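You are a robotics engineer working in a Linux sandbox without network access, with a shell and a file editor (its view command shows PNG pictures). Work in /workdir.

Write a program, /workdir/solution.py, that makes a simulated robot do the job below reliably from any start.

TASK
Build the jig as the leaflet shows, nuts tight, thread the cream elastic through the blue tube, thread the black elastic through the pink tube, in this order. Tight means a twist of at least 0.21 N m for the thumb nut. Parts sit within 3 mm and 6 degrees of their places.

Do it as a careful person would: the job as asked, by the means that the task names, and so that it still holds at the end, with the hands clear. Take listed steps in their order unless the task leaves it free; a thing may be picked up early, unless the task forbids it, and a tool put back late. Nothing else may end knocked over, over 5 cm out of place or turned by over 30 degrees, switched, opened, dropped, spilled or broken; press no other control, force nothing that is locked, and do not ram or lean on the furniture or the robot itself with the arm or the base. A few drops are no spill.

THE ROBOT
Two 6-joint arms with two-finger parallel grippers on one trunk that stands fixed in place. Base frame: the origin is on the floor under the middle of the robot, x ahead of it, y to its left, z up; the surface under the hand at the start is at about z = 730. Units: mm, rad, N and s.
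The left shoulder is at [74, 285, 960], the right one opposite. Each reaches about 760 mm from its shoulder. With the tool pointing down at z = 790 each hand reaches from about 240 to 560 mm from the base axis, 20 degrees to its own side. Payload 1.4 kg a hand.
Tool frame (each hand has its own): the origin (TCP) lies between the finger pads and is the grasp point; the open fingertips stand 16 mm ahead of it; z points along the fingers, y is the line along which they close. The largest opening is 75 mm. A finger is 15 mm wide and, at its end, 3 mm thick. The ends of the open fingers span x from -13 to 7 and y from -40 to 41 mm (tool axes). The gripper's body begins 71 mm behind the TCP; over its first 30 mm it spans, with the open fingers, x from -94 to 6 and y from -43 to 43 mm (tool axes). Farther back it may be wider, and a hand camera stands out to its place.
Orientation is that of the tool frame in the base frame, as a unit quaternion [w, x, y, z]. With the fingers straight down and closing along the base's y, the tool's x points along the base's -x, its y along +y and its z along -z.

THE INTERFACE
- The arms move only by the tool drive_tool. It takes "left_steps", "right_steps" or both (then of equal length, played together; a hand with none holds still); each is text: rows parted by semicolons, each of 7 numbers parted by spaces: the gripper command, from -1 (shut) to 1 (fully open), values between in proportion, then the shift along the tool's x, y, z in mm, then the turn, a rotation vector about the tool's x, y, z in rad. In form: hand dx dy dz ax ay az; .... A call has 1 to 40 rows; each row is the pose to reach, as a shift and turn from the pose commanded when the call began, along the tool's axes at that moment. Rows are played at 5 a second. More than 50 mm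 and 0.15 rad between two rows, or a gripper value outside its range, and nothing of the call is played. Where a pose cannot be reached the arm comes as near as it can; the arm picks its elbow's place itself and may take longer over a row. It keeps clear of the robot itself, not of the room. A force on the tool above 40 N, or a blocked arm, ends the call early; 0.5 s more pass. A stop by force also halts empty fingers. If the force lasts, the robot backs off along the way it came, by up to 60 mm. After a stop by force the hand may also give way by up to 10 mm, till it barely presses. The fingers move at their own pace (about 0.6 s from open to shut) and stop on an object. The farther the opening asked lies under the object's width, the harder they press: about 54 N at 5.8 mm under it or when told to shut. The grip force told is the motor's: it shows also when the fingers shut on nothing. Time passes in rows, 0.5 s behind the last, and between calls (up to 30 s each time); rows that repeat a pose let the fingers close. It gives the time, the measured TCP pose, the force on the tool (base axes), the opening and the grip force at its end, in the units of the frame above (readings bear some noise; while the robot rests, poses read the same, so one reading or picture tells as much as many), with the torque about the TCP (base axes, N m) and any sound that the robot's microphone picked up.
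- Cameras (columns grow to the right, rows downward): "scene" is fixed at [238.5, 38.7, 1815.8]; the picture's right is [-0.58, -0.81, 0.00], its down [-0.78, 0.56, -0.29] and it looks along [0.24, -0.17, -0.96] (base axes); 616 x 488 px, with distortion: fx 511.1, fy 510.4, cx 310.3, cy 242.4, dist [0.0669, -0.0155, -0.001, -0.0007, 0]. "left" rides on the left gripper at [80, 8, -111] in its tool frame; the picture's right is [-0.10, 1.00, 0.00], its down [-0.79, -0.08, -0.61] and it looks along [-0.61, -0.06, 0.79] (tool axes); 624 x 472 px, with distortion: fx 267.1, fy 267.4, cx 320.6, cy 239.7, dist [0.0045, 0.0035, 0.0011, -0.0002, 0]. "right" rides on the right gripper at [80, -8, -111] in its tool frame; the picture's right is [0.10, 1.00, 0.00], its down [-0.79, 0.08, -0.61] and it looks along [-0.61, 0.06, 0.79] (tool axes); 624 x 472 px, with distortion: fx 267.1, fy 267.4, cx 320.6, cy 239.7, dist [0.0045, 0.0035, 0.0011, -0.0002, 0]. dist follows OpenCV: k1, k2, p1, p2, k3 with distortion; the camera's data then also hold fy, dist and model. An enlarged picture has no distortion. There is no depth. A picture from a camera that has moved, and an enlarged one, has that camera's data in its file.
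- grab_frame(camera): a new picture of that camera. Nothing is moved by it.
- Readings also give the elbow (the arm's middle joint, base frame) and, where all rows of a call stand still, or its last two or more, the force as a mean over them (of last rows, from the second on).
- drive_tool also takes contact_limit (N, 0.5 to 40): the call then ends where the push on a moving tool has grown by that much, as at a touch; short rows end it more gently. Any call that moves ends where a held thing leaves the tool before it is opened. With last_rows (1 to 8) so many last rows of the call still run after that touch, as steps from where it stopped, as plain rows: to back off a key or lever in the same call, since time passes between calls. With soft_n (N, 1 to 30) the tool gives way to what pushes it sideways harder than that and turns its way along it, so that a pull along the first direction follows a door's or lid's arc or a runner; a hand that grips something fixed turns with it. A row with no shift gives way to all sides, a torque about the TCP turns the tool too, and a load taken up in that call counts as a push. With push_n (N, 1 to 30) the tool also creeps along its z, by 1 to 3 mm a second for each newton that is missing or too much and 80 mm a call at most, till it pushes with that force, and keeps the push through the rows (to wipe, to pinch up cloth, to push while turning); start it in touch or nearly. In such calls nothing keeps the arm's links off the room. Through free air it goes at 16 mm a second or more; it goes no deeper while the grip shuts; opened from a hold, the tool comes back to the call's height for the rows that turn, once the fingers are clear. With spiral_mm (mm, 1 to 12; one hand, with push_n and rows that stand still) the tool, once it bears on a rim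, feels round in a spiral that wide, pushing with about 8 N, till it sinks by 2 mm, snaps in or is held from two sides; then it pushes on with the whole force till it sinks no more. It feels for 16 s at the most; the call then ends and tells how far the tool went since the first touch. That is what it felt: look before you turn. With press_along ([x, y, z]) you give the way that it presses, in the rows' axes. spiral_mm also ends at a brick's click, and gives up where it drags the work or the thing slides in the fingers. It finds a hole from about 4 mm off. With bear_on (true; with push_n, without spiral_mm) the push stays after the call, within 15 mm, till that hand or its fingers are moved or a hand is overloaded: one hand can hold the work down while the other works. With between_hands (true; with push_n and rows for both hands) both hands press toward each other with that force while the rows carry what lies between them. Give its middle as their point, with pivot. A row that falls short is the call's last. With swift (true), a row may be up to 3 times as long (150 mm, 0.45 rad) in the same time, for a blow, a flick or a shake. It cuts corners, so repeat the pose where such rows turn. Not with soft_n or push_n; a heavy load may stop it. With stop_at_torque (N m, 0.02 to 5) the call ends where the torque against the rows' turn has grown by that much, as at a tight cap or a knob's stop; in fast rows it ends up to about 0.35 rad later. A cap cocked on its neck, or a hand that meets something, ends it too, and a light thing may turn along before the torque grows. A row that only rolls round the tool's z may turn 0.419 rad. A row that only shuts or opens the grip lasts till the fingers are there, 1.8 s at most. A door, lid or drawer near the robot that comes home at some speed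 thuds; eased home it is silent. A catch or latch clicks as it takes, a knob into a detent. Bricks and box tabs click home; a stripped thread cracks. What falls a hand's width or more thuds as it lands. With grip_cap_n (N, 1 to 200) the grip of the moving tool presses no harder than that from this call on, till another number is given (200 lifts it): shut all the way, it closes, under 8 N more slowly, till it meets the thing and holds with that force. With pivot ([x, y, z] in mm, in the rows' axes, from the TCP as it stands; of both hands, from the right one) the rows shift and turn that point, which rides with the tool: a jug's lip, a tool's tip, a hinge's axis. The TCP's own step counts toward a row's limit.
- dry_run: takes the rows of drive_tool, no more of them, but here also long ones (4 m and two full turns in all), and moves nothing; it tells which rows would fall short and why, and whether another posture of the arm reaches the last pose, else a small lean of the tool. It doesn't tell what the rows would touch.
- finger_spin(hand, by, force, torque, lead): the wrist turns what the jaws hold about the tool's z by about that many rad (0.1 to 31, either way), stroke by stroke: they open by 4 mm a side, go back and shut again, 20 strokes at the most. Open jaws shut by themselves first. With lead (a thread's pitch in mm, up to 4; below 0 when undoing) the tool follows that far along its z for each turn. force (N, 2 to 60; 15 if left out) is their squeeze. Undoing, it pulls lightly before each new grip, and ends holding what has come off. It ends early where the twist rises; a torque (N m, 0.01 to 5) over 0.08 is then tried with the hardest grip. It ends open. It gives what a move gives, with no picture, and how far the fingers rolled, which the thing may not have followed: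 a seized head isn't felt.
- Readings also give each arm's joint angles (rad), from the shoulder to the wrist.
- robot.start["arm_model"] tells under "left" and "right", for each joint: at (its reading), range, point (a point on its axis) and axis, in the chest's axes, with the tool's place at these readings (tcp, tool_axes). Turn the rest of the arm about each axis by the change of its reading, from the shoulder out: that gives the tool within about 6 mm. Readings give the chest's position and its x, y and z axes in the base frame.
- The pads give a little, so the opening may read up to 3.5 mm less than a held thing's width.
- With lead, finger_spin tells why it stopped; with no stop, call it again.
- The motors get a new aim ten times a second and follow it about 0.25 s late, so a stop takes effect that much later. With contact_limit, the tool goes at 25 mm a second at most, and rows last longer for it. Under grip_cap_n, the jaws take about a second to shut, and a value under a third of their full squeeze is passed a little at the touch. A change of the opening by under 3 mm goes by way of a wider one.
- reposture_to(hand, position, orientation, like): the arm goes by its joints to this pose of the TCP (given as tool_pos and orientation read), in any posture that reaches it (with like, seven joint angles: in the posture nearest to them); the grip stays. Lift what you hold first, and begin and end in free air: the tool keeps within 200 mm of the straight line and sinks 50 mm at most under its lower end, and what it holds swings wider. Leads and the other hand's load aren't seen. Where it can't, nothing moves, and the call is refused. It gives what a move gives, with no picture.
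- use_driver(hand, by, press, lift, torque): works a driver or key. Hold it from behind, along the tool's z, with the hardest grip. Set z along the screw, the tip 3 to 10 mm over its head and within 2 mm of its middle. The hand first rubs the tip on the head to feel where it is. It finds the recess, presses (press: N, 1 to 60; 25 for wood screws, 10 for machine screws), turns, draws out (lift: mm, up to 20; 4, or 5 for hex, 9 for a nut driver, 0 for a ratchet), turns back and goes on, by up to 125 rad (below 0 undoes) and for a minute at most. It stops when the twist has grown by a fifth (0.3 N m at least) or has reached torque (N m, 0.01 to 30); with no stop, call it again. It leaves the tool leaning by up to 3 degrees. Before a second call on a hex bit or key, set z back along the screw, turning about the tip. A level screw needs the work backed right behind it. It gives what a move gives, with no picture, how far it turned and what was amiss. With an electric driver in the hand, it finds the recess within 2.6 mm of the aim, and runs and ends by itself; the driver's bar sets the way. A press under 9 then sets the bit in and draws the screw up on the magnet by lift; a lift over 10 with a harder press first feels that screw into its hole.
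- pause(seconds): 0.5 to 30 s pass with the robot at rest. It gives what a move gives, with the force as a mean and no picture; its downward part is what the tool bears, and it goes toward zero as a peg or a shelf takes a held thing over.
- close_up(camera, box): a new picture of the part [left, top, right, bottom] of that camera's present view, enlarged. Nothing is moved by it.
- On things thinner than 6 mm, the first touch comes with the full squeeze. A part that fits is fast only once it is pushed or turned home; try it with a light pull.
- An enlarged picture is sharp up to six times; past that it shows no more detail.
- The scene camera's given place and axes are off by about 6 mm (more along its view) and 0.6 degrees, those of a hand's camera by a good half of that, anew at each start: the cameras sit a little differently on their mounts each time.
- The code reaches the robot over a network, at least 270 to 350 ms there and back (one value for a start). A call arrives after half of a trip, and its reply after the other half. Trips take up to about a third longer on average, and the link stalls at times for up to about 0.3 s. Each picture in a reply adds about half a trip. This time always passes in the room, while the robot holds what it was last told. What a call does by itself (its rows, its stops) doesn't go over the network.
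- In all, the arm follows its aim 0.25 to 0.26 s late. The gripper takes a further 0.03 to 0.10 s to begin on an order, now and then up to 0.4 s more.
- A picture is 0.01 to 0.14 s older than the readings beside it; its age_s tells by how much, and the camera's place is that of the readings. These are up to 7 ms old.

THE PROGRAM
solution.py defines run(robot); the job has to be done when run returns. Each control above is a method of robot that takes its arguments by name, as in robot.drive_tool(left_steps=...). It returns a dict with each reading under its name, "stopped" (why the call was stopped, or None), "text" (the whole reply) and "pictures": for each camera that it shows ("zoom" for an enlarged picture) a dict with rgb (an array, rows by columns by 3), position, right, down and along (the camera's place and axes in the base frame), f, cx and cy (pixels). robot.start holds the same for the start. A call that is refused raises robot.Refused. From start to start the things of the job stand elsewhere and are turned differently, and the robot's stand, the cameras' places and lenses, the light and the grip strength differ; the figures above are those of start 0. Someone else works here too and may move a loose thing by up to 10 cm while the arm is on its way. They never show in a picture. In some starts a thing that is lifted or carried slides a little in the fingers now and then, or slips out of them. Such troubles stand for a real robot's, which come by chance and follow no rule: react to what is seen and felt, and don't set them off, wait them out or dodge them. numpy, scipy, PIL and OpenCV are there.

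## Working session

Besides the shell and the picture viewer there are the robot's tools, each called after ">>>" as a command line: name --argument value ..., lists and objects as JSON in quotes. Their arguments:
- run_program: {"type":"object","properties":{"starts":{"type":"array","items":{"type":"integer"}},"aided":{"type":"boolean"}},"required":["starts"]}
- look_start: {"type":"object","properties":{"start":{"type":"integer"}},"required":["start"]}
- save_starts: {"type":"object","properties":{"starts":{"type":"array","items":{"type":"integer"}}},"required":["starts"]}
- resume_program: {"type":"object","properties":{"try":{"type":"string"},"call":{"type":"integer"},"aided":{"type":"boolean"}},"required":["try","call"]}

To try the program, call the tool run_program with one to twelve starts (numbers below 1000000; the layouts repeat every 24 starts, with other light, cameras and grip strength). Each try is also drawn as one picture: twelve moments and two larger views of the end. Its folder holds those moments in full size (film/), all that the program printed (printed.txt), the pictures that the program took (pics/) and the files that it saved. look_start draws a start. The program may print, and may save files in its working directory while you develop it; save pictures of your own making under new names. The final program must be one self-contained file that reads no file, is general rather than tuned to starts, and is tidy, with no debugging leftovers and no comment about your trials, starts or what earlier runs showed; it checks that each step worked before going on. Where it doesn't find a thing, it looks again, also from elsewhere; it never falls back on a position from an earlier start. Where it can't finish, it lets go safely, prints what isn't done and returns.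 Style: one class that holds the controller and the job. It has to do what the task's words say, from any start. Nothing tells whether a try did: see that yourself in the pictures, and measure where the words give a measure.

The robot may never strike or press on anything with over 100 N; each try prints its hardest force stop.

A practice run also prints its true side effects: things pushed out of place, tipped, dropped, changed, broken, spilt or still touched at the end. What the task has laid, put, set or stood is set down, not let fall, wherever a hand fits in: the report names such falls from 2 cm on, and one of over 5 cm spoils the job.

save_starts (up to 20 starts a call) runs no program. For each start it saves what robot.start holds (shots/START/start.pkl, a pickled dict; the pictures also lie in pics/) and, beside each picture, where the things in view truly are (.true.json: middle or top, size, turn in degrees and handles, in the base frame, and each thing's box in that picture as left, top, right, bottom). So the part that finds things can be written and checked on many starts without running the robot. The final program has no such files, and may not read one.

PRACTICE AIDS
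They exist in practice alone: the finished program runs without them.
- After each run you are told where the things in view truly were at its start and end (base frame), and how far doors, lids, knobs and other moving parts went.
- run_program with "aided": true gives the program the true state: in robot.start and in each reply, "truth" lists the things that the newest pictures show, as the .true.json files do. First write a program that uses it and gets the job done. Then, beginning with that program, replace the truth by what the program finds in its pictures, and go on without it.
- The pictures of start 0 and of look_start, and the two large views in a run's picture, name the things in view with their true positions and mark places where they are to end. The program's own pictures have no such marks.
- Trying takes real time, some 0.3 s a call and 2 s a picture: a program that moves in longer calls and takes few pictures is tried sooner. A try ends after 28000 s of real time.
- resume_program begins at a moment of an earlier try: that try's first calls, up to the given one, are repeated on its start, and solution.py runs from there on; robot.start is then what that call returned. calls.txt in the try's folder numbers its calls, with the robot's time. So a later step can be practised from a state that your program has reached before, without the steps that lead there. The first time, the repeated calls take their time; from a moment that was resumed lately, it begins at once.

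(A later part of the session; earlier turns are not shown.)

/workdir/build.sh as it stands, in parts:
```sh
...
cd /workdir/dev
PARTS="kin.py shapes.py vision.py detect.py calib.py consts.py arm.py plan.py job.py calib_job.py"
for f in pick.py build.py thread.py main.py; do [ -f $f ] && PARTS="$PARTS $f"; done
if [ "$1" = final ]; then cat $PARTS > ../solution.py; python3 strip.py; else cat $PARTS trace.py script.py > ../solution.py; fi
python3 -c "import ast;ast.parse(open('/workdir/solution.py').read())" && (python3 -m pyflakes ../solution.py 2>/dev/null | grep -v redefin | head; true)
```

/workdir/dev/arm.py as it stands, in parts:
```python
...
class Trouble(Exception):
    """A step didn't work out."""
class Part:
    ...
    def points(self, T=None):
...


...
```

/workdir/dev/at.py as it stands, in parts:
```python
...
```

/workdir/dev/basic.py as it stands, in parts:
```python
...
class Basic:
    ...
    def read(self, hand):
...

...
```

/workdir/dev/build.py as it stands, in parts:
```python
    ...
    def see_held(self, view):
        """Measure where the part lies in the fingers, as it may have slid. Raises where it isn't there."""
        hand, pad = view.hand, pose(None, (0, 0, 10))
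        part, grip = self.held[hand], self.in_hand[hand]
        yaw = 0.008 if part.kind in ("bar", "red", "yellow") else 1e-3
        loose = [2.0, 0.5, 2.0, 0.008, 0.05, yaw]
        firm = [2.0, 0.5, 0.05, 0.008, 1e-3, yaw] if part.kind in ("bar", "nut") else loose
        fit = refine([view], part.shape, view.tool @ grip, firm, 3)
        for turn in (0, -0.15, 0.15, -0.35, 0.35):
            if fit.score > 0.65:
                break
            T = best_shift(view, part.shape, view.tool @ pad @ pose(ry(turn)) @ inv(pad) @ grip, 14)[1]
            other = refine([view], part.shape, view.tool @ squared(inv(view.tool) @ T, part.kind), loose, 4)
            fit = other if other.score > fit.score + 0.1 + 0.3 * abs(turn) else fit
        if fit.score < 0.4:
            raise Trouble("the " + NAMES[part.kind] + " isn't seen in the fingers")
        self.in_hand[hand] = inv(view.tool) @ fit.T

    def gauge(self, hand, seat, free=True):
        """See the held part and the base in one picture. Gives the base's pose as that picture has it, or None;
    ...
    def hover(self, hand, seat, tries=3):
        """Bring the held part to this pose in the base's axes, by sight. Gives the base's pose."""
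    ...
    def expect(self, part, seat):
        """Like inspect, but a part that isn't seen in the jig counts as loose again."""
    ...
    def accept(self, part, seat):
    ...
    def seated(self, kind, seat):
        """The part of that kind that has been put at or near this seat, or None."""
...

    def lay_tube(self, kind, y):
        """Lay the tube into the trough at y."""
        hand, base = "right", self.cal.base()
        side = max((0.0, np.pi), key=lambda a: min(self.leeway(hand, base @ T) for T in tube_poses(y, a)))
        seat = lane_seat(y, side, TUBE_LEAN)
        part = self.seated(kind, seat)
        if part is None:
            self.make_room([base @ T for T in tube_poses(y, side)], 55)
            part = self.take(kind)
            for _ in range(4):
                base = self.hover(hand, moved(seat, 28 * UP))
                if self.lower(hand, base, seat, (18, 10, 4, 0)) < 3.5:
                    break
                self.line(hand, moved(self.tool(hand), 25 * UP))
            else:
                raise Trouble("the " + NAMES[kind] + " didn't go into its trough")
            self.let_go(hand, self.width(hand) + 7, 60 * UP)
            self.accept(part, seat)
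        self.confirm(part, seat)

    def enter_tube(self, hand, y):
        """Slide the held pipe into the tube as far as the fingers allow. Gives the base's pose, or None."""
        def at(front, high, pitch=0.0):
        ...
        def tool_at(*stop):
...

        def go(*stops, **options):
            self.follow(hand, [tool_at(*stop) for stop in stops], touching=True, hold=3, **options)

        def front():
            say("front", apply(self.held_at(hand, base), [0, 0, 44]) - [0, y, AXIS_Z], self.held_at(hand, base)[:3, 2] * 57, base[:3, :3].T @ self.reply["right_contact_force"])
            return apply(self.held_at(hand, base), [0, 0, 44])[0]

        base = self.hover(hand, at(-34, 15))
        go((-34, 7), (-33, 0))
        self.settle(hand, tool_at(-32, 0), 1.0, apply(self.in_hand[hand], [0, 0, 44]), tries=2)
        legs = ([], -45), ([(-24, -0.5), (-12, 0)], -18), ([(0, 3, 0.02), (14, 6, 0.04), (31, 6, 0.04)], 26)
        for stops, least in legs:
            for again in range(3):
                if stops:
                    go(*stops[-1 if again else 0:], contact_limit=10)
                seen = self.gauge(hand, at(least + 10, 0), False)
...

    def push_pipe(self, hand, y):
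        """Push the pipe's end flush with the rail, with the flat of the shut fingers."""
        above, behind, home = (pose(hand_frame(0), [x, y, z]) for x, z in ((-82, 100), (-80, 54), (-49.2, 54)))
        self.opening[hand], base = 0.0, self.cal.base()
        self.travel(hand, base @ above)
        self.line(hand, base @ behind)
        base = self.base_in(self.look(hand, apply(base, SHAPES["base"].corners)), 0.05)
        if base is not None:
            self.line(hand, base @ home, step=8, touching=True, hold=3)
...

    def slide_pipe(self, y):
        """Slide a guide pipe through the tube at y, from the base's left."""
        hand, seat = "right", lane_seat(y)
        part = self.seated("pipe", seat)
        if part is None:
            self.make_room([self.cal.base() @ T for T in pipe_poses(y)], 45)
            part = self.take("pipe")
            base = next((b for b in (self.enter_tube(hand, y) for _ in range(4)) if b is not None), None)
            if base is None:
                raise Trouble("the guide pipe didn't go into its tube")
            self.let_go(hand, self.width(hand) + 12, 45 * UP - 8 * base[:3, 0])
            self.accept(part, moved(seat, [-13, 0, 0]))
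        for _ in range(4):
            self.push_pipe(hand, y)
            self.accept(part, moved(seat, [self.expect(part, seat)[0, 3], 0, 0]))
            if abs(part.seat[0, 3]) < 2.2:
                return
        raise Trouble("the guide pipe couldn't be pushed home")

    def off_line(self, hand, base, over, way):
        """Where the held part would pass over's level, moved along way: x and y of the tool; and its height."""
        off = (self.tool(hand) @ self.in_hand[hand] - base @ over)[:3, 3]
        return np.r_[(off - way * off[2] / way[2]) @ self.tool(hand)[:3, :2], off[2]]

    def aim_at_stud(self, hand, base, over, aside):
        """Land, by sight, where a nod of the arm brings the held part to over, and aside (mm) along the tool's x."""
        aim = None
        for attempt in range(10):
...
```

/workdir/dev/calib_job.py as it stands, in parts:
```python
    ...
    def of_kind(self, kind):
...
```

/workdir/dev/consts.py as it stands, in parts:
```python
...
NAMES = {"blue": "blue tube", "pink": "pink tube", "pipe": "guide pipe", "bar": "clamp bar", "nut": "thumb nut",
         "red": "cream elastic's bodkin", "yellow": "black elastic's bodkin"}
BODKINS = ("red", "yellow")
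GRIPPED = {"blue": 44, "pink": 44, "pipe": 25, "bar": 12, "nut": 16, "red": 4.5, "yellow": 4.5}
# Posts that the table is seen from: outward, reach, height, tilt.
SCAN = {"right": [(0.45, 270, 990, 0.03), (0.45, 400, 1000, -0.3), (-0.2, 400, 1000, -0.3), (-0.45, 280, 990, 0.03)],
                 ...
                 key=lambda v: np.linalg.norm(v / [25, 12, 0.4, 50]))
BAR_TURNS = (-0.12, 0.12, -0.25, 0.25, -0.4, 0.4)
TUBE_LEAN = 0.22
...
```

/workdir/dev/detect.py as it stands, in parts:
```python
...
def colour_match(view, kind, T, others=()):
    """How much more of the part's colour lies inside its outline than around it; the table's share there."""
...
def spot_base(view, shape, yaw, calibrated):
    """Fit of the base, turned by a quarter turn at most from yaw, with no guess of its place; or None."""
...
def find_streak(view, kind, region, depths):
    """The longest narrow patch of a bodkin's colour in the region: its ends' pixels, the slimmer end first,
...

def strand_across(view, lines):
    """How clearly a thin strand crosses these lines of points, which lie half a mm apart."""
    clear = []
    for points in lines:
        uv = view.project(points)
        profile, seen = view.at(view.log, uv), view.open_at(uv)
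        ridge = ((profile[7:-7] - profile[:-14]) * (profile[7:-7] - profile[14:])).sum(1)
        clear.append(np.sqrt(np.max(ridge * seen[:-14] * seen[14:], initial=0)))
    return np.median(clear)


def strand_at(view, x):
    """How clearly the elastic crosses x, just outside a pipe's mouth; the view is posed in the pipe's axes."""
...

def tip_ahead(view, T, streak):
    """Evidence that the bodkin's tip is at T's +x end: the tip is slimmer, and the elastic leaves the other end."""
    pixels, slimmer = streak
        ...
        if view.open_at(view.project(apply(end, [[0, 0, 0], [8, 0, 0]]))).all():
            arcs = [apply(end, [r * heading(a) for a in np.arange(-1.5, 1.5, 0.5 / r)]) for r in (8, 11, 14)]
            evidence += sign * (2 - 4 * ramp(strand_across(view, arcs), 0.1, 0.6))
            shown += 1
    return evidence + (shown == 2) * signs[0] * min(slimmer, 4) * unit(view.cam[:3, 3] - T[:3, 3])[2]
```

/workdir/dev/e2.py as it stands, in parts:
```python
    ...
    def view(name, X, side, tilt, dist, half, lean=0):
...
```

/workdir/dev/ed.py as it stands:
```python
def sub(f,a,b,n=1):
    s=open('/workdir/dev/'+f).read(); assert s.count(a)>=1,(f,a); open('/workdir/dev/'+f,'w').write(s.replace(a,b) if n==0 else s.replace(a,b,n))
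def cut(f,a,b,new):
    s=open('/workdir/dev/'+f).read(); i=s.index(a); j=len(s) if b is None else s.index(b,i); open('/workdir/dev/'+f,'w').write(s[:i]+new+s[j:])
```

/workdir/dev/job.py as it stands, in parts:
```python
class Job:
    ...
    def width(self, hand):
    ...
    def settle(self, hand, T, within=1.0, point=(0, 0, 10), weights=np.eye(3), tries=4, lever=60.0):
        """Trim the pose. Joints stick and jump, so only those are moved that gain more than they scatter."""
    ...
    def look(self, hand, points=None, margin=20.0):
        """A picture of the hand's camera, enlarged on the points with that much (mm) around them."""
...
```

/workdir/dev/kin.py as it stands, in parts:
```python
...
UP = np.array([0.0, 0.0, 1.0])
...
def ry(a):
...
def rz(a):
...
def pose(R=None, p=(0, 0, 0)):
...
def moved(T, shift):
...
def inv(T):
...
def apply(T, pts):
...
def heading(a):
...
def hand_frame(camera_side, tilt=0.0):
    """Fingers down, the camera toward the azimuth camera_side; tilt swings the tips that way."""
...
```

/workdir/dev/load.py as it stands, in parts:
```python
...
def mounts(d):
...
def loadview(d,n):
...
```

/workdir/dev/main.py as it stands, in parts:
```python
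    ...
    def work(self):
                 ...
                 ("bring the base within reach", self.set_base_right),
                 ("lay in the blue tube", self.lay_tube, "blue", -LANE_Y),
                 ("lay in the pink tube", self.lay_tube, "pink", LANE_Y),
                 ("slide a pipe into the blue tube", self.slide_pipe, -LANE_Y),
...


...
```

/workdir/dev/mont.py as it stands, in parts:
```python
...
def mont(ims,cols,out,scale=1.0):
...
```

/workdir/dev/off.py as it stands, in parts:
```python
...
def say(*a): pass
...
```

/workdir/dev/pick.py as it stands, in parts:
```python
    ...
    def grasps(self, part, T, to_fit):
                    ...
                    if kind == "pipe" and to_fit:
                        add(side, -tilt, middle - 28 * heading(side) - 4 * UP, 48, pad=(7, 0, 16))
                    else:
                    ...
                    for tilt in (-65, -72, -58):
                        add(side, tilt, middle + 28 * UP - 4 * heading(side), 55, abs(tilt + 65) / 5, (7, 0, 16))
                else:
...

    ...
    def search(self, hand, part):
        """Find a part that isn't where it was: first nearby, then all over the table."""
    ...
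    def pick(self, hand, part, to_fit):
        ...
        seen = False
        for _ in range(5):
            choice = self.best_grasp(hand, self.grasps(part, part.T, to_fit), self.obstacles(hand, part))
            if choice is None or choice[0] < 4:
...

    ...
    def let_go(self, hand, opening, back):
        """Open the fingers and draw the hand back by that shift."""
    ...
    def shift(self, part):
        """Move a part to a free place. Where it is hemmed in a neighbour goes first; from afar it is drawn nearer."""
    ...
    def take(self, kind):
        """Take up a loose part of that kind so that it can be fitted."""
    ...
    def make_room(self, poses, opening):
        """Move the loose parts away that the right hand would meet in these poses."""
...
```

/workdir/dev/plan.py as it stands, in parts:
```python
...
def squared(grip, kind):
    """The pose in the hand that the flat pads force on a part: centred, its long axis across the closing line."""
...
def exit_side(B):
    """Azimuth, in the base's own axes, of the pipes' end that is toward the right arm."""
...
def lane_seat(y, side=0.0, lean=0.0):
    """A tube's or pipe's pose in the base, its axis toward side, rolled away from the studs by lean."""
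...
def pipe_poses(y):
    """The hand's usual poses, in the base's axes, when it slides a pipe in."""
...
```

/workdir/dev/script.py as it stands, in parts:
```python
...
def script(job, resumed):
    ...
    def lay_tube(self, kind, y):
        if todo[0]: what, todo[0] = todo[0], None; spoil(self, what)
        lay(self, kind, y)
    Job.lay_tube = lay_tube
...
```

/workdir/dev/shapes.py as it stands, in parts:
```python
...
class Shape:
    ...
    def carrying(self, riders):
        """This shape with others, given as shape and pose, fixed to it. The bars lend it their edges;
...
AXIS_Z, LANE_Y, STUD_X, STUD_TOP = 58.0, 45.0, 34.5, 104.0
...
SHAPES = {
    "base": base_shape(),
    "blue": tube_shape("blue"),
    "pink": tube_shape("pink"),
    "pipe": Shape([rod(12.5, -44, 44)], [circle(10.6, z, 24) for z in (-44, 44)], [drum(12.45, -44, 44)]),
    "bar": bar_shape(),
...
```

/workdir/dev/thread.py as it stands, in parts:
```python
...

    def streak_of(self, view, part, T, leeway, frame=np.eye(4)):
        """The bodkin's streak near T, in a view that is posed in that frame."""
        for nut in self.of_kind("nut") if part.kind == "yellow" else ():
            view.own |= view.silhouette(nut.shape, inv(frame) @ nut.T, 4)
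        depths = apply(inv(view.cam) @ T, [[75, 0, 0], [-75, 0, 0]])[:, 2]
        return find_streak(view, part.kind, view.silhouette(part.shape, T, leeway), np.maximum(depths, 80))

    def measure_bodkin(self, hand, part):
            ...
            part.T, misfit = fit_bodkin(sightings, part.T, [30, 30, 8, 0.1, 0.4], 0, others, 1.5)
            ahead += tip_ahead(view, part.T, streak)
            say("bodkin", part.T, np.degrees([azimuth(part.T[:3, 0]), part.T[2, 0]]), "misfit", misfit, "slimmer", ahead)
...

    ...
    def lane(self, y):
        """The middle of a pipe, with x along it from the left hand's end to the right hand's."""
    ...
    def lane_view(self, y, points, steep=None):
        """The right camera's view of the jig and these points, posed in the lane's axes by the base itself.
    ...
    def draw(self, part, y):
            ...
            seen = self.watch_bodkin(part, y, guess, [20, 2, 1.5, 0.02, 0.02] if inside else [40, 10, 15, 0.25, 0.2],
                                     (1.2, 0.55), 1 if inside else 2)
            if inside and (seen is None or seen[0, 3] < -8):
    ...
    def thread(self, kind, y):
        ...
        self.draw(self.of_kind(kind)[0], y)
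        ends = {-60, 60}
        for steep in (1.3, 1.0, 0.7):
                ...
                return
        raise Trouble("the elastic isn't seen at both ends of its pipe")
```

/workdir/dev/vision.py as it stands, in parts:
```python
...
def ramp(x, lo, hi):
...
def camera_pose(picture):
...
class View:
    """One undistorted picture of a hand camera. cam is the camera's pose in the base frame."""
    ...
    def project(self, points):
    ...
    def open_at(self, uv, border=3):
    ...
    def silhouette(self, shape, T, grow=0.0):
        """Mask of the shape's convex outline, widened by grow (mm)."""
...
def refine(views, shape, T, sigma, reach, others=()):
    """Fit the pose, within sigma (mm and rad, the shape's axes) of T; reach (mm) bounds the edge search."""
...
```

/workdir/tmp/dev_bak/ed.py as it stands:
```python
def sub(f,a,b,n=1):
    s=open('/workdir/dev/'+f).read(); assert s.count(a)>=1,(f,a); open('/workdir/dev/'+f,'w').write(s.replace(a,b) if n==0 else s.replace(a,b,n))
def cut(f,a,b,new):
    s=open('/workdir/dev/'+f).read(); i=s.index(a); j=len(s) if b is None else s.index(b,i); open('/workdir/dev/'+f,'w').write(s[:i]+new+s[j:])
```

```bash
cd /workdir/dev; cp -r /workdir/dev /workdir/tmp/dev_v1; python3 - <<'E'
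from ed import *
sub('build.py','''        fit = refine([view], part.shape, view.tool @ grip, firm, 3)
''','''        tubes = [(p.shape, p.T) for p in self.parts if p.seat is not None and p.kind in TUBES.values()]
        fit = refine([view], part.shape, view.tool @ grip, firm, 3, tubes)
''')
sub('build.py','''@ inv(pad) @ grip, 14)[1]
            other = refine([view], part.shape, view.tool @ squared(inv(view.tool) @ T, part.kind), loose, 4)
''','''@ inv(pad) @ grip, 14, tubes)[1]
            other = refine([view], part.shape, view.tool @ squared(inv(view.tool) @ T, part.kind), loose, 4, tubes)
''')
sub('build.py','''        yaw = 0.008 if part.kind in ("bar", "red", "yellow") else 1e-3
''','''        yaw = 0.008 if part.kind == "bar" else 1e-3
''')
sub('build.py','''    def lay_tube(self, kind, y):
        """Lay the tube into the trough at y."""
        hand, base = "right", self.cal.base()
''','''    def lay_tube(self, y):
        """Lay the tube that belongs there into the trough at y."""
        hand, base, kind = "right", self.cal.base(), TUBES[y]
''')
cut('build.py','        base = self.hover(hand, at(-34, 15))','    def push_pipe','''        base, inside = self.hover(hand, at(-34, 15)), False
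        go((-34, 7), (-33, 0))
        self.settle(hand, tool_at(-32, 0), 1.0, apply(self.in_hand[hand], [0, 0, 44]), tries=2)
        try:
            for least, *ways in PIPE_LEGS:
                for stops in ways:
                    if stops:
                        go(*stops, contact_limit=10)
                    seen = self.gauge(hand, at(least + 10, 0), False)
                    base = base if seen is None else seen
                    if front() > least:
                        break
                else:
                    return None
            go((31, 0))
            inside = True
            return base
        finally:
            if self.held[hand] and not inside:
                go((min(front(), -24), 1), (-36, 2), (-38, 18))

''')
cut('build.py','''        hand, seat = "right", lane_seat(y)
        part = self.seated("pipe", seat)''','    def off_line','''        hand, seat = "right", lane_seat(y)
        part = self.seated("pipe", seat)
        if part is None:
            self.lay_tube(y)
            self.make_room([self.cal.base() @ T for T in pipe_poses(y)], 45)
            part = self.take("pipe")
            base = next((b for b in (self.enter_tube(hand, y) for _ in range(3)) if b is not None), None)
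            if base is None:
                raise Trouble("the guide pipe didn't go into its tube")
            self.let_go(hand, self.width(hand) + 12, 45 * UP - 8 * base[:3, 0])
            self.accept(part, moved(seat, [-13, 0, 0]))
        for _ in range(4):
            self.push_pipe(hand, y)
            self.accept(part, moved(seat, [self.expect(part, seat)[0, 3], 0, 0]))
            if abs(part.seat[0, 3]) < 2.2:
                break
        else:
            raise Trouble("the guide pipe couldn't be pushed home")
        tube = self.seated(TUBES[y], seat)
        if colour_match(self.look(hand, tube.points()), tube.kind, tube.T)[0] < 0.25:
            tube.seat = part.seat = None
            self.shift(part)
            raise Trouble("the " + NAMES[tube.kind] + " isn't seen round its pipe")

''')
sub('consts.py','''BODKINS = ("red", "yellow")
''','''BODKINS = ("red", "yellow")
TUBES = {-LANE_Y: "blue", LANE_Y: "pink"}
''')
sub('consts.py','''BAR_TURNS =''','''# A pipe's way into its tube, leg by leg: the x that its front has to pass, then three ways to get there, as stops of
# the front (x, height over the axis, pitch). The last leg lifts the fingertips toward the top of the near rail.
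PIPE_LEGS = [(-45, [], [], []), (-18, [(-24, -0.5), (-12, 0)], [(-12, 0)], [(-12, 0)]),
             (26.5, [(0, 3, 0.02), (14, 6, 0.03), (31, 7, 0.03)],
              [(20, 8, 0.02), (20, 11, 0.02), (32, 11, 0.02)], [(20, 12, 0.02), (20, 15, 0.02), (33, 15, 0.02)])]
BAR_TURNS =''')
sub('main.py','self.lay_tube, "blue", -LANE_Y','self.lay_tube, -LANE_Y')
sub('main.py','self.lay_tube, "pink", LANE_Y','self.lay_tube, LANE_Y')
sub('pick.py','middle - 28 * heading(side) - 4 * UP','middle - 29 * heading(side) - 4 * UP')
sub('pick.py','middle + 28 * UP - 4 * heading(side)','middle + 29 * UP - 4 * heading(side)')
sub('thread.py','''        for _ in range(5):
            guess = inv(self.lane(y)) @ part.T''','''        for steeps in ((1.2, 0.55), (1.2, 0.55), (1.35, 0.85)) * 2:
            guess = inv(self.lane(y)) @ part.T''')
sub('thread.py','(1.2, 0.55), 1 if inside else 2)','steeps, 1 if inside else 2)')
sub('script.py','''    def lay_tube(self, kind, y):''','''    def lay_tube(self, y):''')
sub('script.py','lay(self, kind, y)','lay(self, y)')
E
cd ..; python3 dev/at.py 034_start67 1150 1500 4 0.7 | tail -1; cat runs/034_start67/printed.txt | uniq -c; tail -3 runs/034_start67/calls.txt
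```

```text
33
      6 the elastic isn't seen at both ends of its pipe
      1 Not done: thread the black elastic.
589 1304.0 s close_up
590 1307.7 s drive_tool
591 1308.7 s drive_tool
```

```bash
cd /workdir; cat > tmp/p2.py <<'E'
exec(open('/workdir/dev/off.py').read())
def jig():
    r=[(SHAPES[TUBES[y]],lane_seat(y)) for y in TUBES]+[(SHAPES['pipe'],lane_seat(y)) for y in TUBES]
    r+=[(SHAPES['bar'],pose(hand_frame(np.pi/2),[x,0,76.5])) for x in(-STUD_X,STUD_X)]+[(SHAPES['nut'],pose(None,[x,0,89.7])) for x in(-STUD_X,STUD_X)]
    return SHAPES['base'].carrying(r)
def arcs(x,rs=(16,20,24),lim=1.25): return [[(np.sign(x)*(44+r*np.cos(a)),r*np.sin(a),4-r) for a in np.arange(-lim,lim,0.5/r)] for r in rs]
ims=[]
for run,idx in [('034_start67',[-3,-2,-1])]+[('034_start%d'%s,[-1]) for s in (60,61,62,64,66,68,71)]:
    F=sorted(glob.glob('/workdir/runs/%s/pics/*_zoom.png'%run),key=lambda s:int(s.split('/')[-1].split('_')[0]))
    for i in idx:
        p=json.load(open(F[i][:-4]+'.json')); p['rgb']=cv2.imread(F[i])[...,::-1].copy()
        m=mounts('start0')['right']; v=View(p,'right',np.zeros(6),26,m,camera_pose(p))
        fits=[f for f in (spot_base(v,jig(),a,False) for a in (1.9,1.9-np.pi)) if f]
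        if not fits: print(run,'no base'); continue
        B=max(fits,key=lambda f:f.score).T; cam=v.cam; out=[]; im=v.rgb[...,::-1].copy()
        for y in (LANE_Y,-LANE_Y):
            v.cam=inv(B@pose(rz(exit_side(B)),[0,y,AXIS_Z]))@cam
            out+=['%.2f/%.2f'%(strand_at(v,x),strand_across(v,arcs(x))) for x in(-60,60)]
            for x in (-60,60):
                for a in arcs(x): cv2.polylines(im,[v.project(a).astype(np.int32)],False,(0,0,255),1)
        print(run,i,out); ims.append(im)
mont(ims[:6],3,'/workdir/tmp/m.png',0.9)
E
python3 tmp/p2.py
```

```text
034_start67 -3 ['0.07/2.36', '2.16/2.14', '0.49/0.40', '0.68/1.01']
034_start67 -2 ['0.07/2.03', '0.03/0.34', '0.48/0.45', '0.61/0.32']
034_start67 -1 ['0.04/2.41', '2.78/3.07', '0.58/0.54', '0.31/0.41']
034_start60 -1 ['2.31/2.31', '2.31/2.24', '0.61/0.59', '0.64/0.62']
034_start61 -1 ['2.13/2.05', '2.12/2.10', '0.76/0.77', '0.81/0.79']
034_start62 no base
034_start64 -1 ['2.28/2.25', '2.01/2.00', '0.25/0.62', '0.54/0.50']
034_start66 -1 ['0.95/1.43', '2.78/3.05', '0.87/0.89', '0.71/1.00']
034_start68 -1 ['1.93/1.89', '1.88/1.94', '0.75/0.76', '0.59/0.60']
034_start71 no base
```

View /workdir/tmp/m.png

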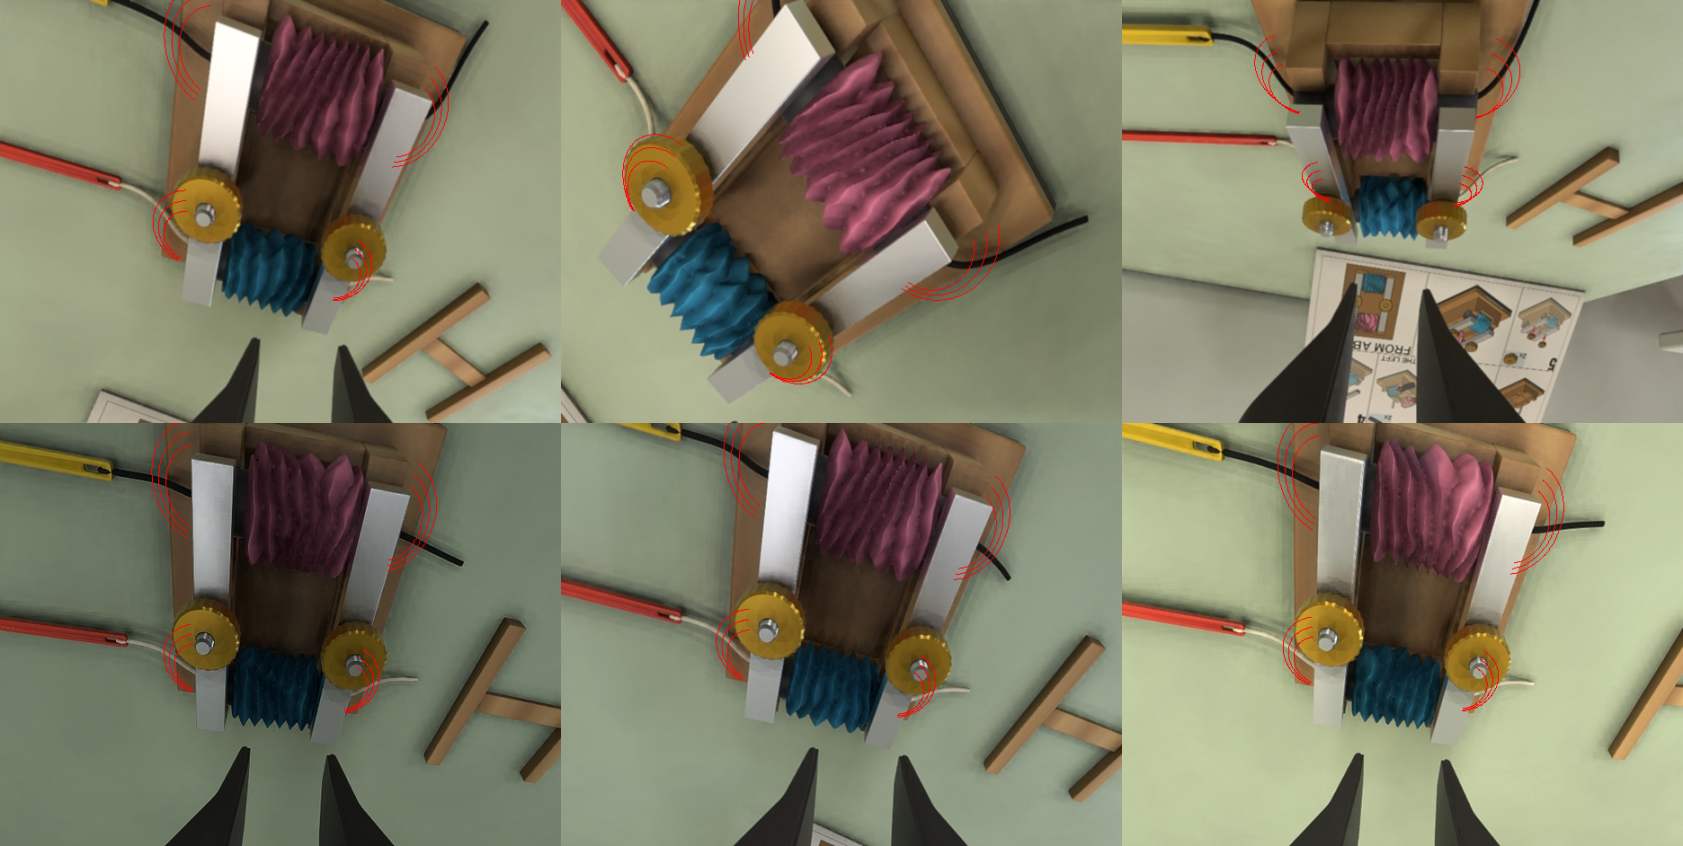

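```bash
cd /workdir; cat > tmp/p3.py <<'E'
exec(open('/workdir/dev/off.py').read())
import re
def each(view,x):
    return np.array([strand_across(view,[[(np.sign(x)*(44+r*np.cos(a)),r*np.sin(a),-2-0.65*r) for a in np.arange(-1.3,1.3,0.5/r)]]) for r in (16,20,24,28,32)])
for d in sorted(glob.glob('/workdir/runs/033_start*'))[:12]:
    L=open(d+'/log.txt').read().split('\n'); lastv=None; n=0; out=[]
    for l in L:
        m=re.search(r' look right v(\d+)',l)
        if m: lastv=int(m.group(1))
        if 'CHECKPOINT thread' in l:
            v=loadview(d,lastv); B=v.cam@[T for k,T,s in v.fits if k=='base'][-1]; Bc=[T for s,T in v.things if s is SHAPES['base']][0]
            rel=[T for k,T,s in sorted(v.fits,key=lambda f:f[2]) if k=='base'][-1]
            v.cam=inv(rel)
            for x in(-STUD_X,STUD_X): v.own|=v.silhouette(SHAPES['nut'],pose(None,[x,0,89.7]),3)
            for y in ((-LANE_Y,LANE_Y) if n==0 else (LANE_Y,)):
                v.cam=inv(pose(rz(exit_side(Bc)),[0,y,AXIS_Z]))@inv(rel)
                out.append(('NEG' if n==0 and y>0 else 'pos')+' '.join('%.2f/%.2f'%tuple(np.sort(each(v,x))[[-2,-3]]) for x in(-60,60)))
            n+=1
    print(d[-7:],' | '.join(out))
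E
python3 tmp/p3.py
```

```text
start32 pos1.02/0.97 0.96/0.95 | NEG0.24/0.16 0.25/0.21 | pos2.65/2.41 2.99/2.67
start48 pos0.40/0.25 0.58/0.52 | NEG0.15/0.15 0.24/0.20 | pos2.28/2.17 2.17/2.13
start49 pos0.65/0.47 0.64/0.63 | NEG0.64/0.62 0.32/0.25 | pos2.44/2.44 2.34/2.34
start50 pos0.63/0.47 0.60/0.59 | NEG0.69/0.66 0.38/0.37 | pos2.63/2.54 2.46/2.45
start51 pos0.50/0.49 0.63/0.63 | NEG0.19/0.19 0.33/0.32 | pos2.42/2.35 2.28/2.24
start52 pos0.83/0.50 0.66/0.66 | NEG0.24/0.20 0.23/0.21 | pos2.26/2.25 2.17/2.02
start53 pos1.01/0.99 1.01/0.88 | NEG0.42/0.18 0.24/0.15 | pos2.33/2.31 0.57/0.18
start54 pos0.94/0.84 1.03/0.89 | NEG0.61/0.53 0.36/0.15 | pos2.23/0.73 2.63/2.62
start55 pos0.51/0.51 0.63/0.57 | NEG0.20/0.20 0.39/0.34 | pos2.44/2.25 2.26/2.19
start57 pos0.60/0.59 0.63/0.52 | NEG0.17/0.16 0.29/0.29 | pos2.37/2.29 2.19/2.12
start58 pos0.81/0.44 0.61/0.41 | NEG0.22/0.21 0.32/0.32 | pos2.31/2.17 2.23/2.22
start59 pos0.61/0.52 0.77/0.38 | NEG0.19/0.13 0.23/0.21 | pos2.22/2.17 2.13/2.02
```

```bash
cd /workdir; python3 - <<'E'
s=open('tmp/p3.py').read()
s=s.replace("def each(view,x):","""def strand_across(view, lines):
    clear = []
    for points in lines:
        uv = view.project(points)
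        profile, seen = SG*view.at(view.log, uv), view.open_at(uv)
        ridge = (np.maximum(profile[7:-7] - profile[:-14],0) * np.maximum(profile[7:-7] - profile[14:],0)).sum(1)
        clear.append(np.sqrt(np.max(ridge * seen[:-14] * seen[14:], initial=0)))
    return np.median(clear)
def each(view,x):""").replace("                out.append(('NEG'","                SG=1 if n==0 else -1\n                out.append(('NEG'")
open('tmp/p4.py','w').write(s)
E
python3 tmp/p4.py
```

```text
start32 pos1.02/0.97 0.96/0.95 | NEG0.15/0.11 0.11/0.07 | pos2.65/2.41 2.99/2.67
start48 pos0.15/0.09 0.58/0.52 | NEG0.06/0.06 0.12/0.11 | pos2.28/2.17 2.17/2.13
start49 pos0.22/0.11 0.64/0.63 | NEG0.06/0.06 0.14/0.09 | pos2.44/2.44 2.34/2.34
start50 pos0.07/0.06 0.60/0.55 | NEG0.04/0.04 0.13/0.09 | pos2.63/2.54 2.46/2.45
start51 pos0.50/0.49 0.63/0.63 | NEG0.05/0.05 0.10/0.10 | pos2.42/2.35 2.28/2.24
start52 pos0.83/0.16 0.66/0.66 | NEG0.09/0.08 0.14/0.13 | pos2.26/2.25 2.17/2.02
start53 pos1.01/0.99 1.01/0.88 | NEG0.11/0.07 0.09/0.08 | pos2.33/2.31 0.57/0.17
start54 pos0.94/0.84 1.03/0.89 | NEG0.14/0.06 0.10/0.10 | pos2.23/0.73 2.63/2.62
start55 pos0.49/0.49 0.63/0.16 | NEG0.07/0.03 0.09/0.09 | pos2.44/2.25 2.26/2.19
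start57 pos0.60/0.32 0.63/0.16 | NEG0.06/0.05 0.12/0.09 | pos2.37/2.29 2.19/2.12
start58 pos0.81/0.12 0.61/0.41 | NEG0.07/0.07 0.11/0.10 | pos2.31/2.17 2.23/2.22
start59 pos0.61/0.43 0.77/0.15 | NEG0.08/0.06 0.15/0.13 | pos2.22/2.17 2.13/2.02
```

```bash
cd /workdir; for s in 48 49 50 52 58 55; do awk '/ look right v/{v=$5} /CHECKPOINT thread/{print v; exit}' runs/033_start$s/log.txt | sed "s/v/r033_start$s /"; done | xargs python3 dev/show.py -r 1 -s 0.8
```

```text
(no output)
```

View /workdir/tmp/m.png

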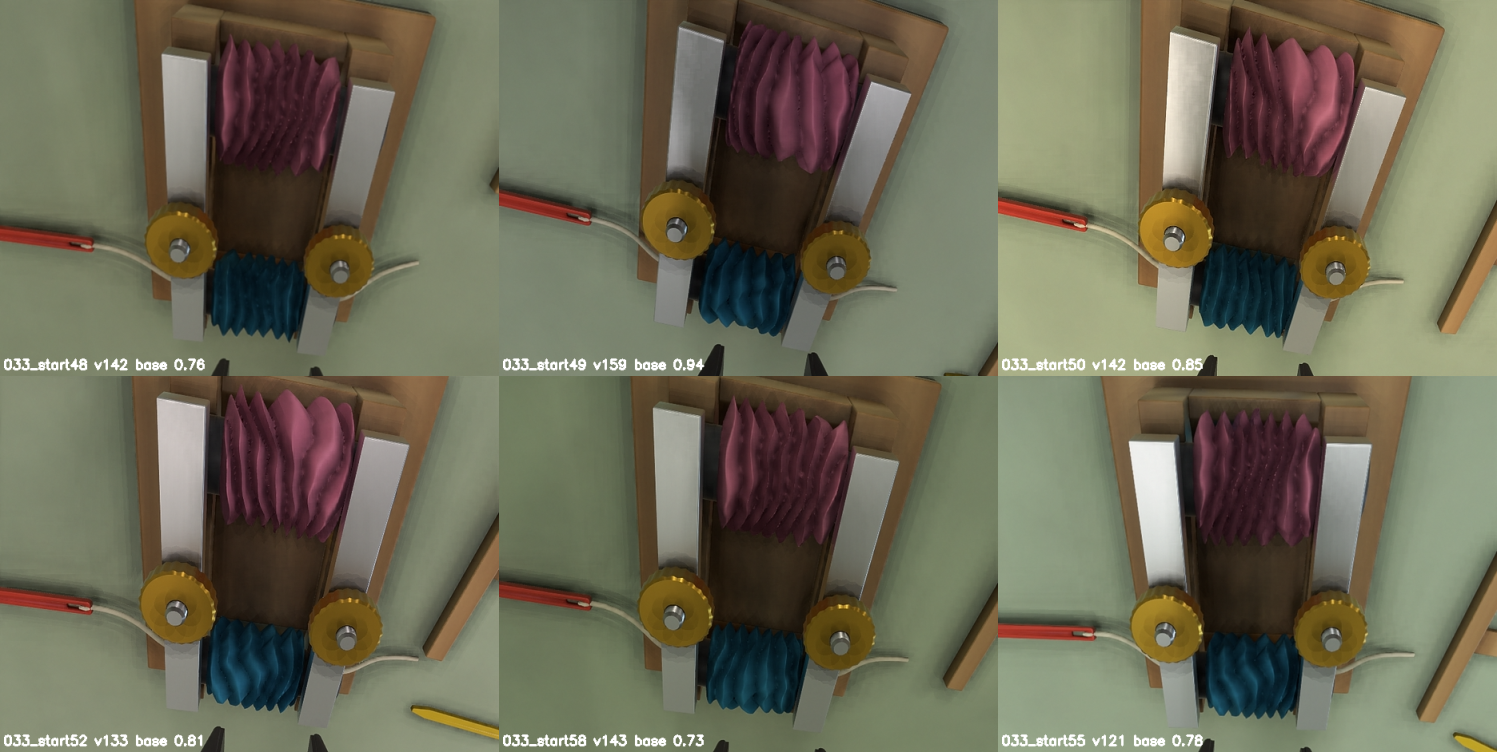

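```bash
cd /workdir; sed -i 's/for r in (16,20,24,28,32)/for r in range(16,46,4)/' tmp/p4.py; python3 tmp/p4.py
```

```text
start32 pos1.02/0.97 0.96/0.95 | NEG0.15/0.11 0.11/0.07 | pos2.83/2.80 2.99/2.80
start48 pos0.83/0.78 0.66/0.64 | NEG0.07/0.06 0.12/0.11 | pos2.33/2.28 2.22/2.19
start49 pos0.86/0.80 0.73/0.70 | NEG0.06/0.06 0.14/0.09 | pos2.58/2.51 2.42/2.34
start50 pos0.77/0.77 0.70/0.69 | NEG0.05/0.04 0.13/0.09 | pos2.75/2.72 2.53/2.48
start51 pos0.75/0.64 0.86/0.80 | NEG0.05/0.05 0.11/0.10 | pos2.42/2.42 2.29/2.28
start52 pos0.91/0.86 0.81/0.69 | NEG0.11/0.09 0.14/0.13 | pos2.53/2.44 2.24/2.23
start53 pos1.01/0.99 1.03/1.01 | NEG0.11/0.07 0.09/0.08 | pos2.55/2.33 2.50/2.47
start54 pos0.94/0.85 1.03/0.92 | NEG0.14/0.06 0.10/0.10 | pos2.41/2.38 2.63/2.63
start55 pos0.70/0.65 0.87/0.67 | NEG0.07/0.04 0.09/0.09 | pos2.56/2.46 2.31/2.26
start57 pos0.70/0.68 0.85/0.79 | NEG0.06/0.05 0.12/0.10 | pos2.40/2.37 2.23/2.19
start58 pos0.86/0.85 0.89/0.74 | NEG0.07/0.07 0.12/0.11 | pos2.48/2.41 2.27/2.23
start59 pos0.75/0.64 0.98/0.92 | NEG0.08/0.07 0.15/0.13 | pos2.33/2.32 2.17/2.13
```

```bash
cd /workdir/dev; python3 - <<'E'
from ed import *
cut('detect.py','def strand_across','def tip_ahead','''def strand_across(view, kind, end, radii):
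    """How clearly, least first, that bodkin's elastic crosses each of the half rings ahead of the pose end."""
    clear = []
    for r in radii:
        uv = view.project(apply(end, [r * heading(a) for a in np.arange(-1.45, 1.45, 0.5 / r)]))
        profile, seen = view.at(view.log, uv) * (1 if kind == "red" else -1), view.open_at(uv)
        before, after = (np.maximum(profile[7:-7] - beside, 0) for beside in (profile[:-14], profile[14:]))
        clear.append(np.sqrt(np.max((before * after).sum(1) * seen[:-14] * seen[14:], initial=0)))
    return sorted(clear)


''')
sub('detect.py','def tip_ahead(view, T, streak):','def tip_ahead(view, kind, T, streak):')
sub('detect.py','''            arcs = [apply(end, [r * heading(a) for a in np.arange(-1.5, 1.5, 0.5 / r)]) for r in (8, 11, 14)]
            evidence += sign * (2 - 4 * ramp(strand_across(view, arcs), 0.1, 0.6))
''','''            evidence += sign * (2 - 4 * ramp(strand_across(view, kind, end, (8, 11, 14))[1], 0.1, 0.6))
''')
sub('thread.py','tip_ahead(view, part.T, streak)','tip_ahead(view, part.kind, part.T, streak)')
cut('thread.py','        ends = {-60, 60}','        raise Trouble("the elastic isn\'t seen','''        mouths = [pose(rz(turn) @ ry(0.5), 44 * heading(turn) - 5 * UP) for turn in (0, np.pi)]
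        for steep in (1.3, 1.0, 0.7):
            view = self.lane_view(y, [[-130, 0, -58], [130, 0, -58]], steep)
            self.blank_nuts(view, self.lane(y))
            say("strands", *[strand_across(view, kind, T, range(16, 46, 4))[-3] for T in mouths])
            mouths = [T for T in mouths if strand_across(view, kind, T, range(16, 46, 4))[-3] < 0.3]
            if not mouths:
                return
''')
sub('thread.py','''    def streak_of(self, view, part, T, leeway, frame=np.eye(4)):
        """The bodkin's streak near T, in a view that is posed in that frame."""
        for nut in self.of_kind("nut") if part.kind == "yellow" else ():
            view.own |= view.silhouette(nut.shape, inv(frame) @ nut.T, 4)
''','''    def blank_nuts(self, view, frame):
        for nut in self.of_kind("nut"):
            view.own |= view.silhouette(nut.shape, inv(frame) @ nut.T, 4)

    def streak_of(self, view, part, T, leeway, frame=np.eye(4)):
        """The bodkin's streak near T, in a view that is posed in that frame."""
        if part.kind == "yellow":
            self.blank_nuts(view, frame)
''')
E
cd ..; cat > tmp/p5.py <<'E'
exec(open('/workdir/dev/off.py').read())
import re
mouths = [pose(rz(turn) @ ry(0.5), 44 * heading(turn) - 5 * UP) for turn in (0, np.pi)]
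for d in sorted(glob.glob('/workdir/runs/033_start*'))[:12]:
    L=open(d+'/log.txt').read().split('\n'); lastv=None; n=0; out=[]; tips=[]; prev=0.5
    for l in L:
        m=re.search(r' look \w+ v(\d+)',l)
        if m: lastv=int(m.group(1))
        m=re.search(r' measure_bodkin \w+ (\w+)@',l)
        if m: kind=m.group(1); prev=0.5
        m=re.search(r' bodkin \[(\S+) (\S+) (\S+)\|.*\] \[ *(\S+) +(\S+) *\] misfit \S+ slimmer (\S+)',l)
        if m:
            x,y,z,yaw,pit,sl=map(float,m.groups()); v=loadview(d,lastv)
            T=pose(rz(np.radians(yaw))@ry(-np.radians(pit)),[x,y,z])
            if kind=='yellow':
                for s,X in v.things:
                    if s is SHAPES['nut']: v.own|=v.silhouette(s,X,4)
            depths = apply(inv(v.cam) @ T, [[75, 0, 0], [-75, 0, 0]])[:, 2]
            st=find_streak(v,kind,v.silhouette(SHAPES[kind],T,45),np.maximum(depths,80))
            if st: tips.append('%s%.1f>%.1f'%(kind[0],sl-prev,tip_ahead(v,kind,T,st)))
            prev=sl
        if 'CHECKPOINT thread' in l:
            v=loadview(d,lastv); Bc=[T for s,T in v.things if s is SHAPES['base']][0]
            rel=[T for k,T,s in sorted(v.fits,key=lambda f:f[2]) if k=='base'][-1]
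            v.cam=inv(rel)
            for x in(-STUD_X,STUD_X): v.own|=v.silhouette(SHAPES['nut'],pose(None,[x,0,89.7]),4)
            for y in ((-LANE_Y,LANE_Y) if n==0 else (LANE_Y,)):
                v.cam=inv(pose(rz(exit_side(Bc)),[0,y,AXIS_Z]))@inv(rel)
                out.append(('NEG' if n==0 and y>0 else 'pos')+' '.join('%.2f'%strand_across(v,'yellow' if n else 'red',T,range(16,46,4))[-3] for T in mouths))
            n+=1
    print(d[-7:],' | '.join(out),' '.join(tips[:10]))
E
python3 tmp/p5.py; sed -i "s/out+=.*/out+=['%.2f'%strand_across(v,'yellow' if y>0 else 'red',pose(rz(t)@ry(.5),44*heading(t)-5*UP),range(16,46,4))[-3] for t in (0,np.pi)]/" tmp/p2.py; python3 tmp/p2.py | head -4
```

```text
start32 pos0.96 1.01 | NEG0.07 0.28 | pos2.93 2.57 r6.0>6.0 r6.6>6.6 y5.8>5.9 y2.0>2.0 y6.0>6.0 y2.0>2.0 y7.0>7.0 y7.6>7.6
start48 pos0.58 0.76 | NEG0.10 0.07 | pos2.14 2.30 r5.8>5.8 r8.0>8.0 y5.2>5.2 y7.2>7.3
start49 pos0.65 0.80 | NEG0.08 0.31 | pos2.28 2.45 r4.0>4.0 r7.3>7.3 y5.6>5.6 y2.0>2.0
start50 pos0.60 0.09 | NEG0.09 0.24 | pos2.44 2.54 r6.8>6.9 r7.6>7.6 y5.2>5.1 y6.9>6.9
start51 pos0.65 0.63 | NEG0.10 0.39 | pos2.27 2.42 r6.5>6.5 r6.9>6.9 y5.5>5.5 y2.0>2.0
start52 pos0.67 0.82 | NEG0.12 0.27 | pos2.25 2.31 r6.2>6.2 r7.2>7.1 y5.7>5.7 y7.6>7.7
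start53 pos0.97 0.99 | NEG0.09 0.05 | pos2.41 2.33 r3.1>6.9 r3.7>6.4 y6.5>6.3 y2.0>2.0
start54 pos0.99 0.90 | NEG0.09 0.11 | pos2.61 2.28 r3.1>5.8 r2.0>2.0 y4.8>4.7 y2.0>2.0
start55 pos0.62 0.60 | NEG0.10 0.06 | pos2.24 2.44 r6.2>6.3 r6.9>6.9 y5.7>5.7 y2.0>2.0
start57 pos0.67 0.67 | NEG0.10 0.08 | pos2.15 2.40 r-0.1>1.5 r7.1>7.1 y5.0>5.0 y2.0>2.0
start58 pos0.70 0.83 | NEG0.12 0.09 | pos2.21 2.38 r6.9>6.9 r8.0>8.0 y5.2>5.1 y6.9>6.9
start59 pos0.91 0.62 | NEG0.12 0.09 | pos2.13 2.28 r3.5>2.8 r6.8>6.8 y5.1>5.1 y2.0>2.0
034_start67 -3 ['2.17', '2.77', '0.94', '0.63']
034_start67 -2 ['0.22', '2.55', '0.70', '0.57']
034_start67 -1 ['2.87', '2.64', '0.72', '0.45']
034_start60 -1 ['2.35', '2.61', '0.63', '0.70']
```

```bash
cd /workdir/dev; python3 - <<'E'
from ed import *
sub('detect.py','def strand_across(view, kind, end, radii):','def strand_across(view, kind, end, radii, droop=0.0):')
sub('detect.py','[r * heading(a) for a in np.arange(-1.45, 1.45, 0.5 / r)]','[r * (heading(a) - droop * UP) for a in np.arange(-1.35, 1.35, 0.5 / r)]')
sub('thread.py','pose(rz(turn) @ ry(0.5), 44 * heading(turn) - 5 * UP)','pose(rz(turn), 44 * heading(turn) - 2 * UP)')
sub('thread.py','range(16, 46, 4))','range(16, 46, 4), 0.65)',0)
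E
cd ..; sed -i 's/pose(rz(turn) @ ry(0.5), 44 \* heading(turn) - 5 \* UP)/pose(rz(turn), 44 * heading(turn) - 2 * UP)/; s/range(16,46,4))/range(16,46,4),0.65)/' tmp/p5.py;  sed -i 's/pose(rz(t)@ry(.5),44\*heading(t)-5\*UP),range(16,46,4))/pose(rz(t),44*heading(t)-2*UP),range(16,46,4),0.65)/' tmp/p2.py; python3 tmp/p5.py;  python3 tmp/p2.py | head -4
```

```text
start32 pos0.95 0.97 | NEG0.11 0.11 | pos2.80 2.80 r6.0>6.0 r6.6>6.6 y5.8>5.9 y2.0>2.0 y6.0>6.0 y2.0>2.0 y7.0>7.0 y7.6>7.6
start48 pos0.64 0.80 | NEG0.11 0.07 | pos2.19 2.28 r5.8>5.8 r8.0>8.0 y5.2>5.2 y7.2>7.3
start49 pos0.73 0.75 | NEG0.09 0.28 | pos2.27 2.46 r4.0>4.0 r7.3>7.3 y5.6>5.6 y2.0>2.0
start50 pos0.68 0.75 | NEG0.10 0.24 | pos2.45 2.66 r6.8>6.9 r7.6>7.6 y5.2>5.1 y6.9>6.9
start51 pos0.84 0.70 | NEG0.10 0.05 | pos2.29 2.41 r6.5>6.5 r6.9>6.9 y5.5>5.5 y2.0>2.0
start52 pos0.72 0.86 | NEG0.13 0.08 | pos2.19 2.38 r6.2>6.2 r7.2>7.1 y5.7>5.7 y7.6>7.7
start53 pos1.01 0.96 | NEG0.07 0.07 | pos2.48 2.34 r3.1>6.9 r3.7>6.4 y6.5>6.5 y2.0>2.0
start54 pos0.90 0.85 | NEG0.10 0.22 | pos2.61 2.38 r3.1>5.3 r2.0>2.0 y4.8>4.7 y2.0>2.0
start55 pos0.67 0.65 | NEG0.09 0.04 | pos2.26 2.45 r6.2>6.3 r6.9>6.9 y5.7>5.7 y2.0>2.0
start57 pos0.72 0.68 | NEG0.11 0.06 | pos2.23 2.40 r-0.1>1.5 r7.1>7.1 y5.0>5.0 y2.0>2.0
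start58 pos0.76 0.83 | NEG0.13 0.07 | pos2.24 2.44 r6.9>6.9 r8.0>8.0 y5.2>5.1 y6.9>6.9
start59 pos0.97 0.64 | NEG0.13 0.07 | pos2.13 2.30 r3.5>2.9 r6.8>6.8 y5.1>5.1 y2.0>2.0
034_start67 -3 ['2.14', '2.75', '0.88', '0.65']
034_start67 -2 ['0.37', '2.78', '0.85', '0.50']
034_start67 -1 ['2.92', '2.59', '0.30', '0.34']
034_start60 -1 ['2.37', '2.65', '0.73', '0.73']
```

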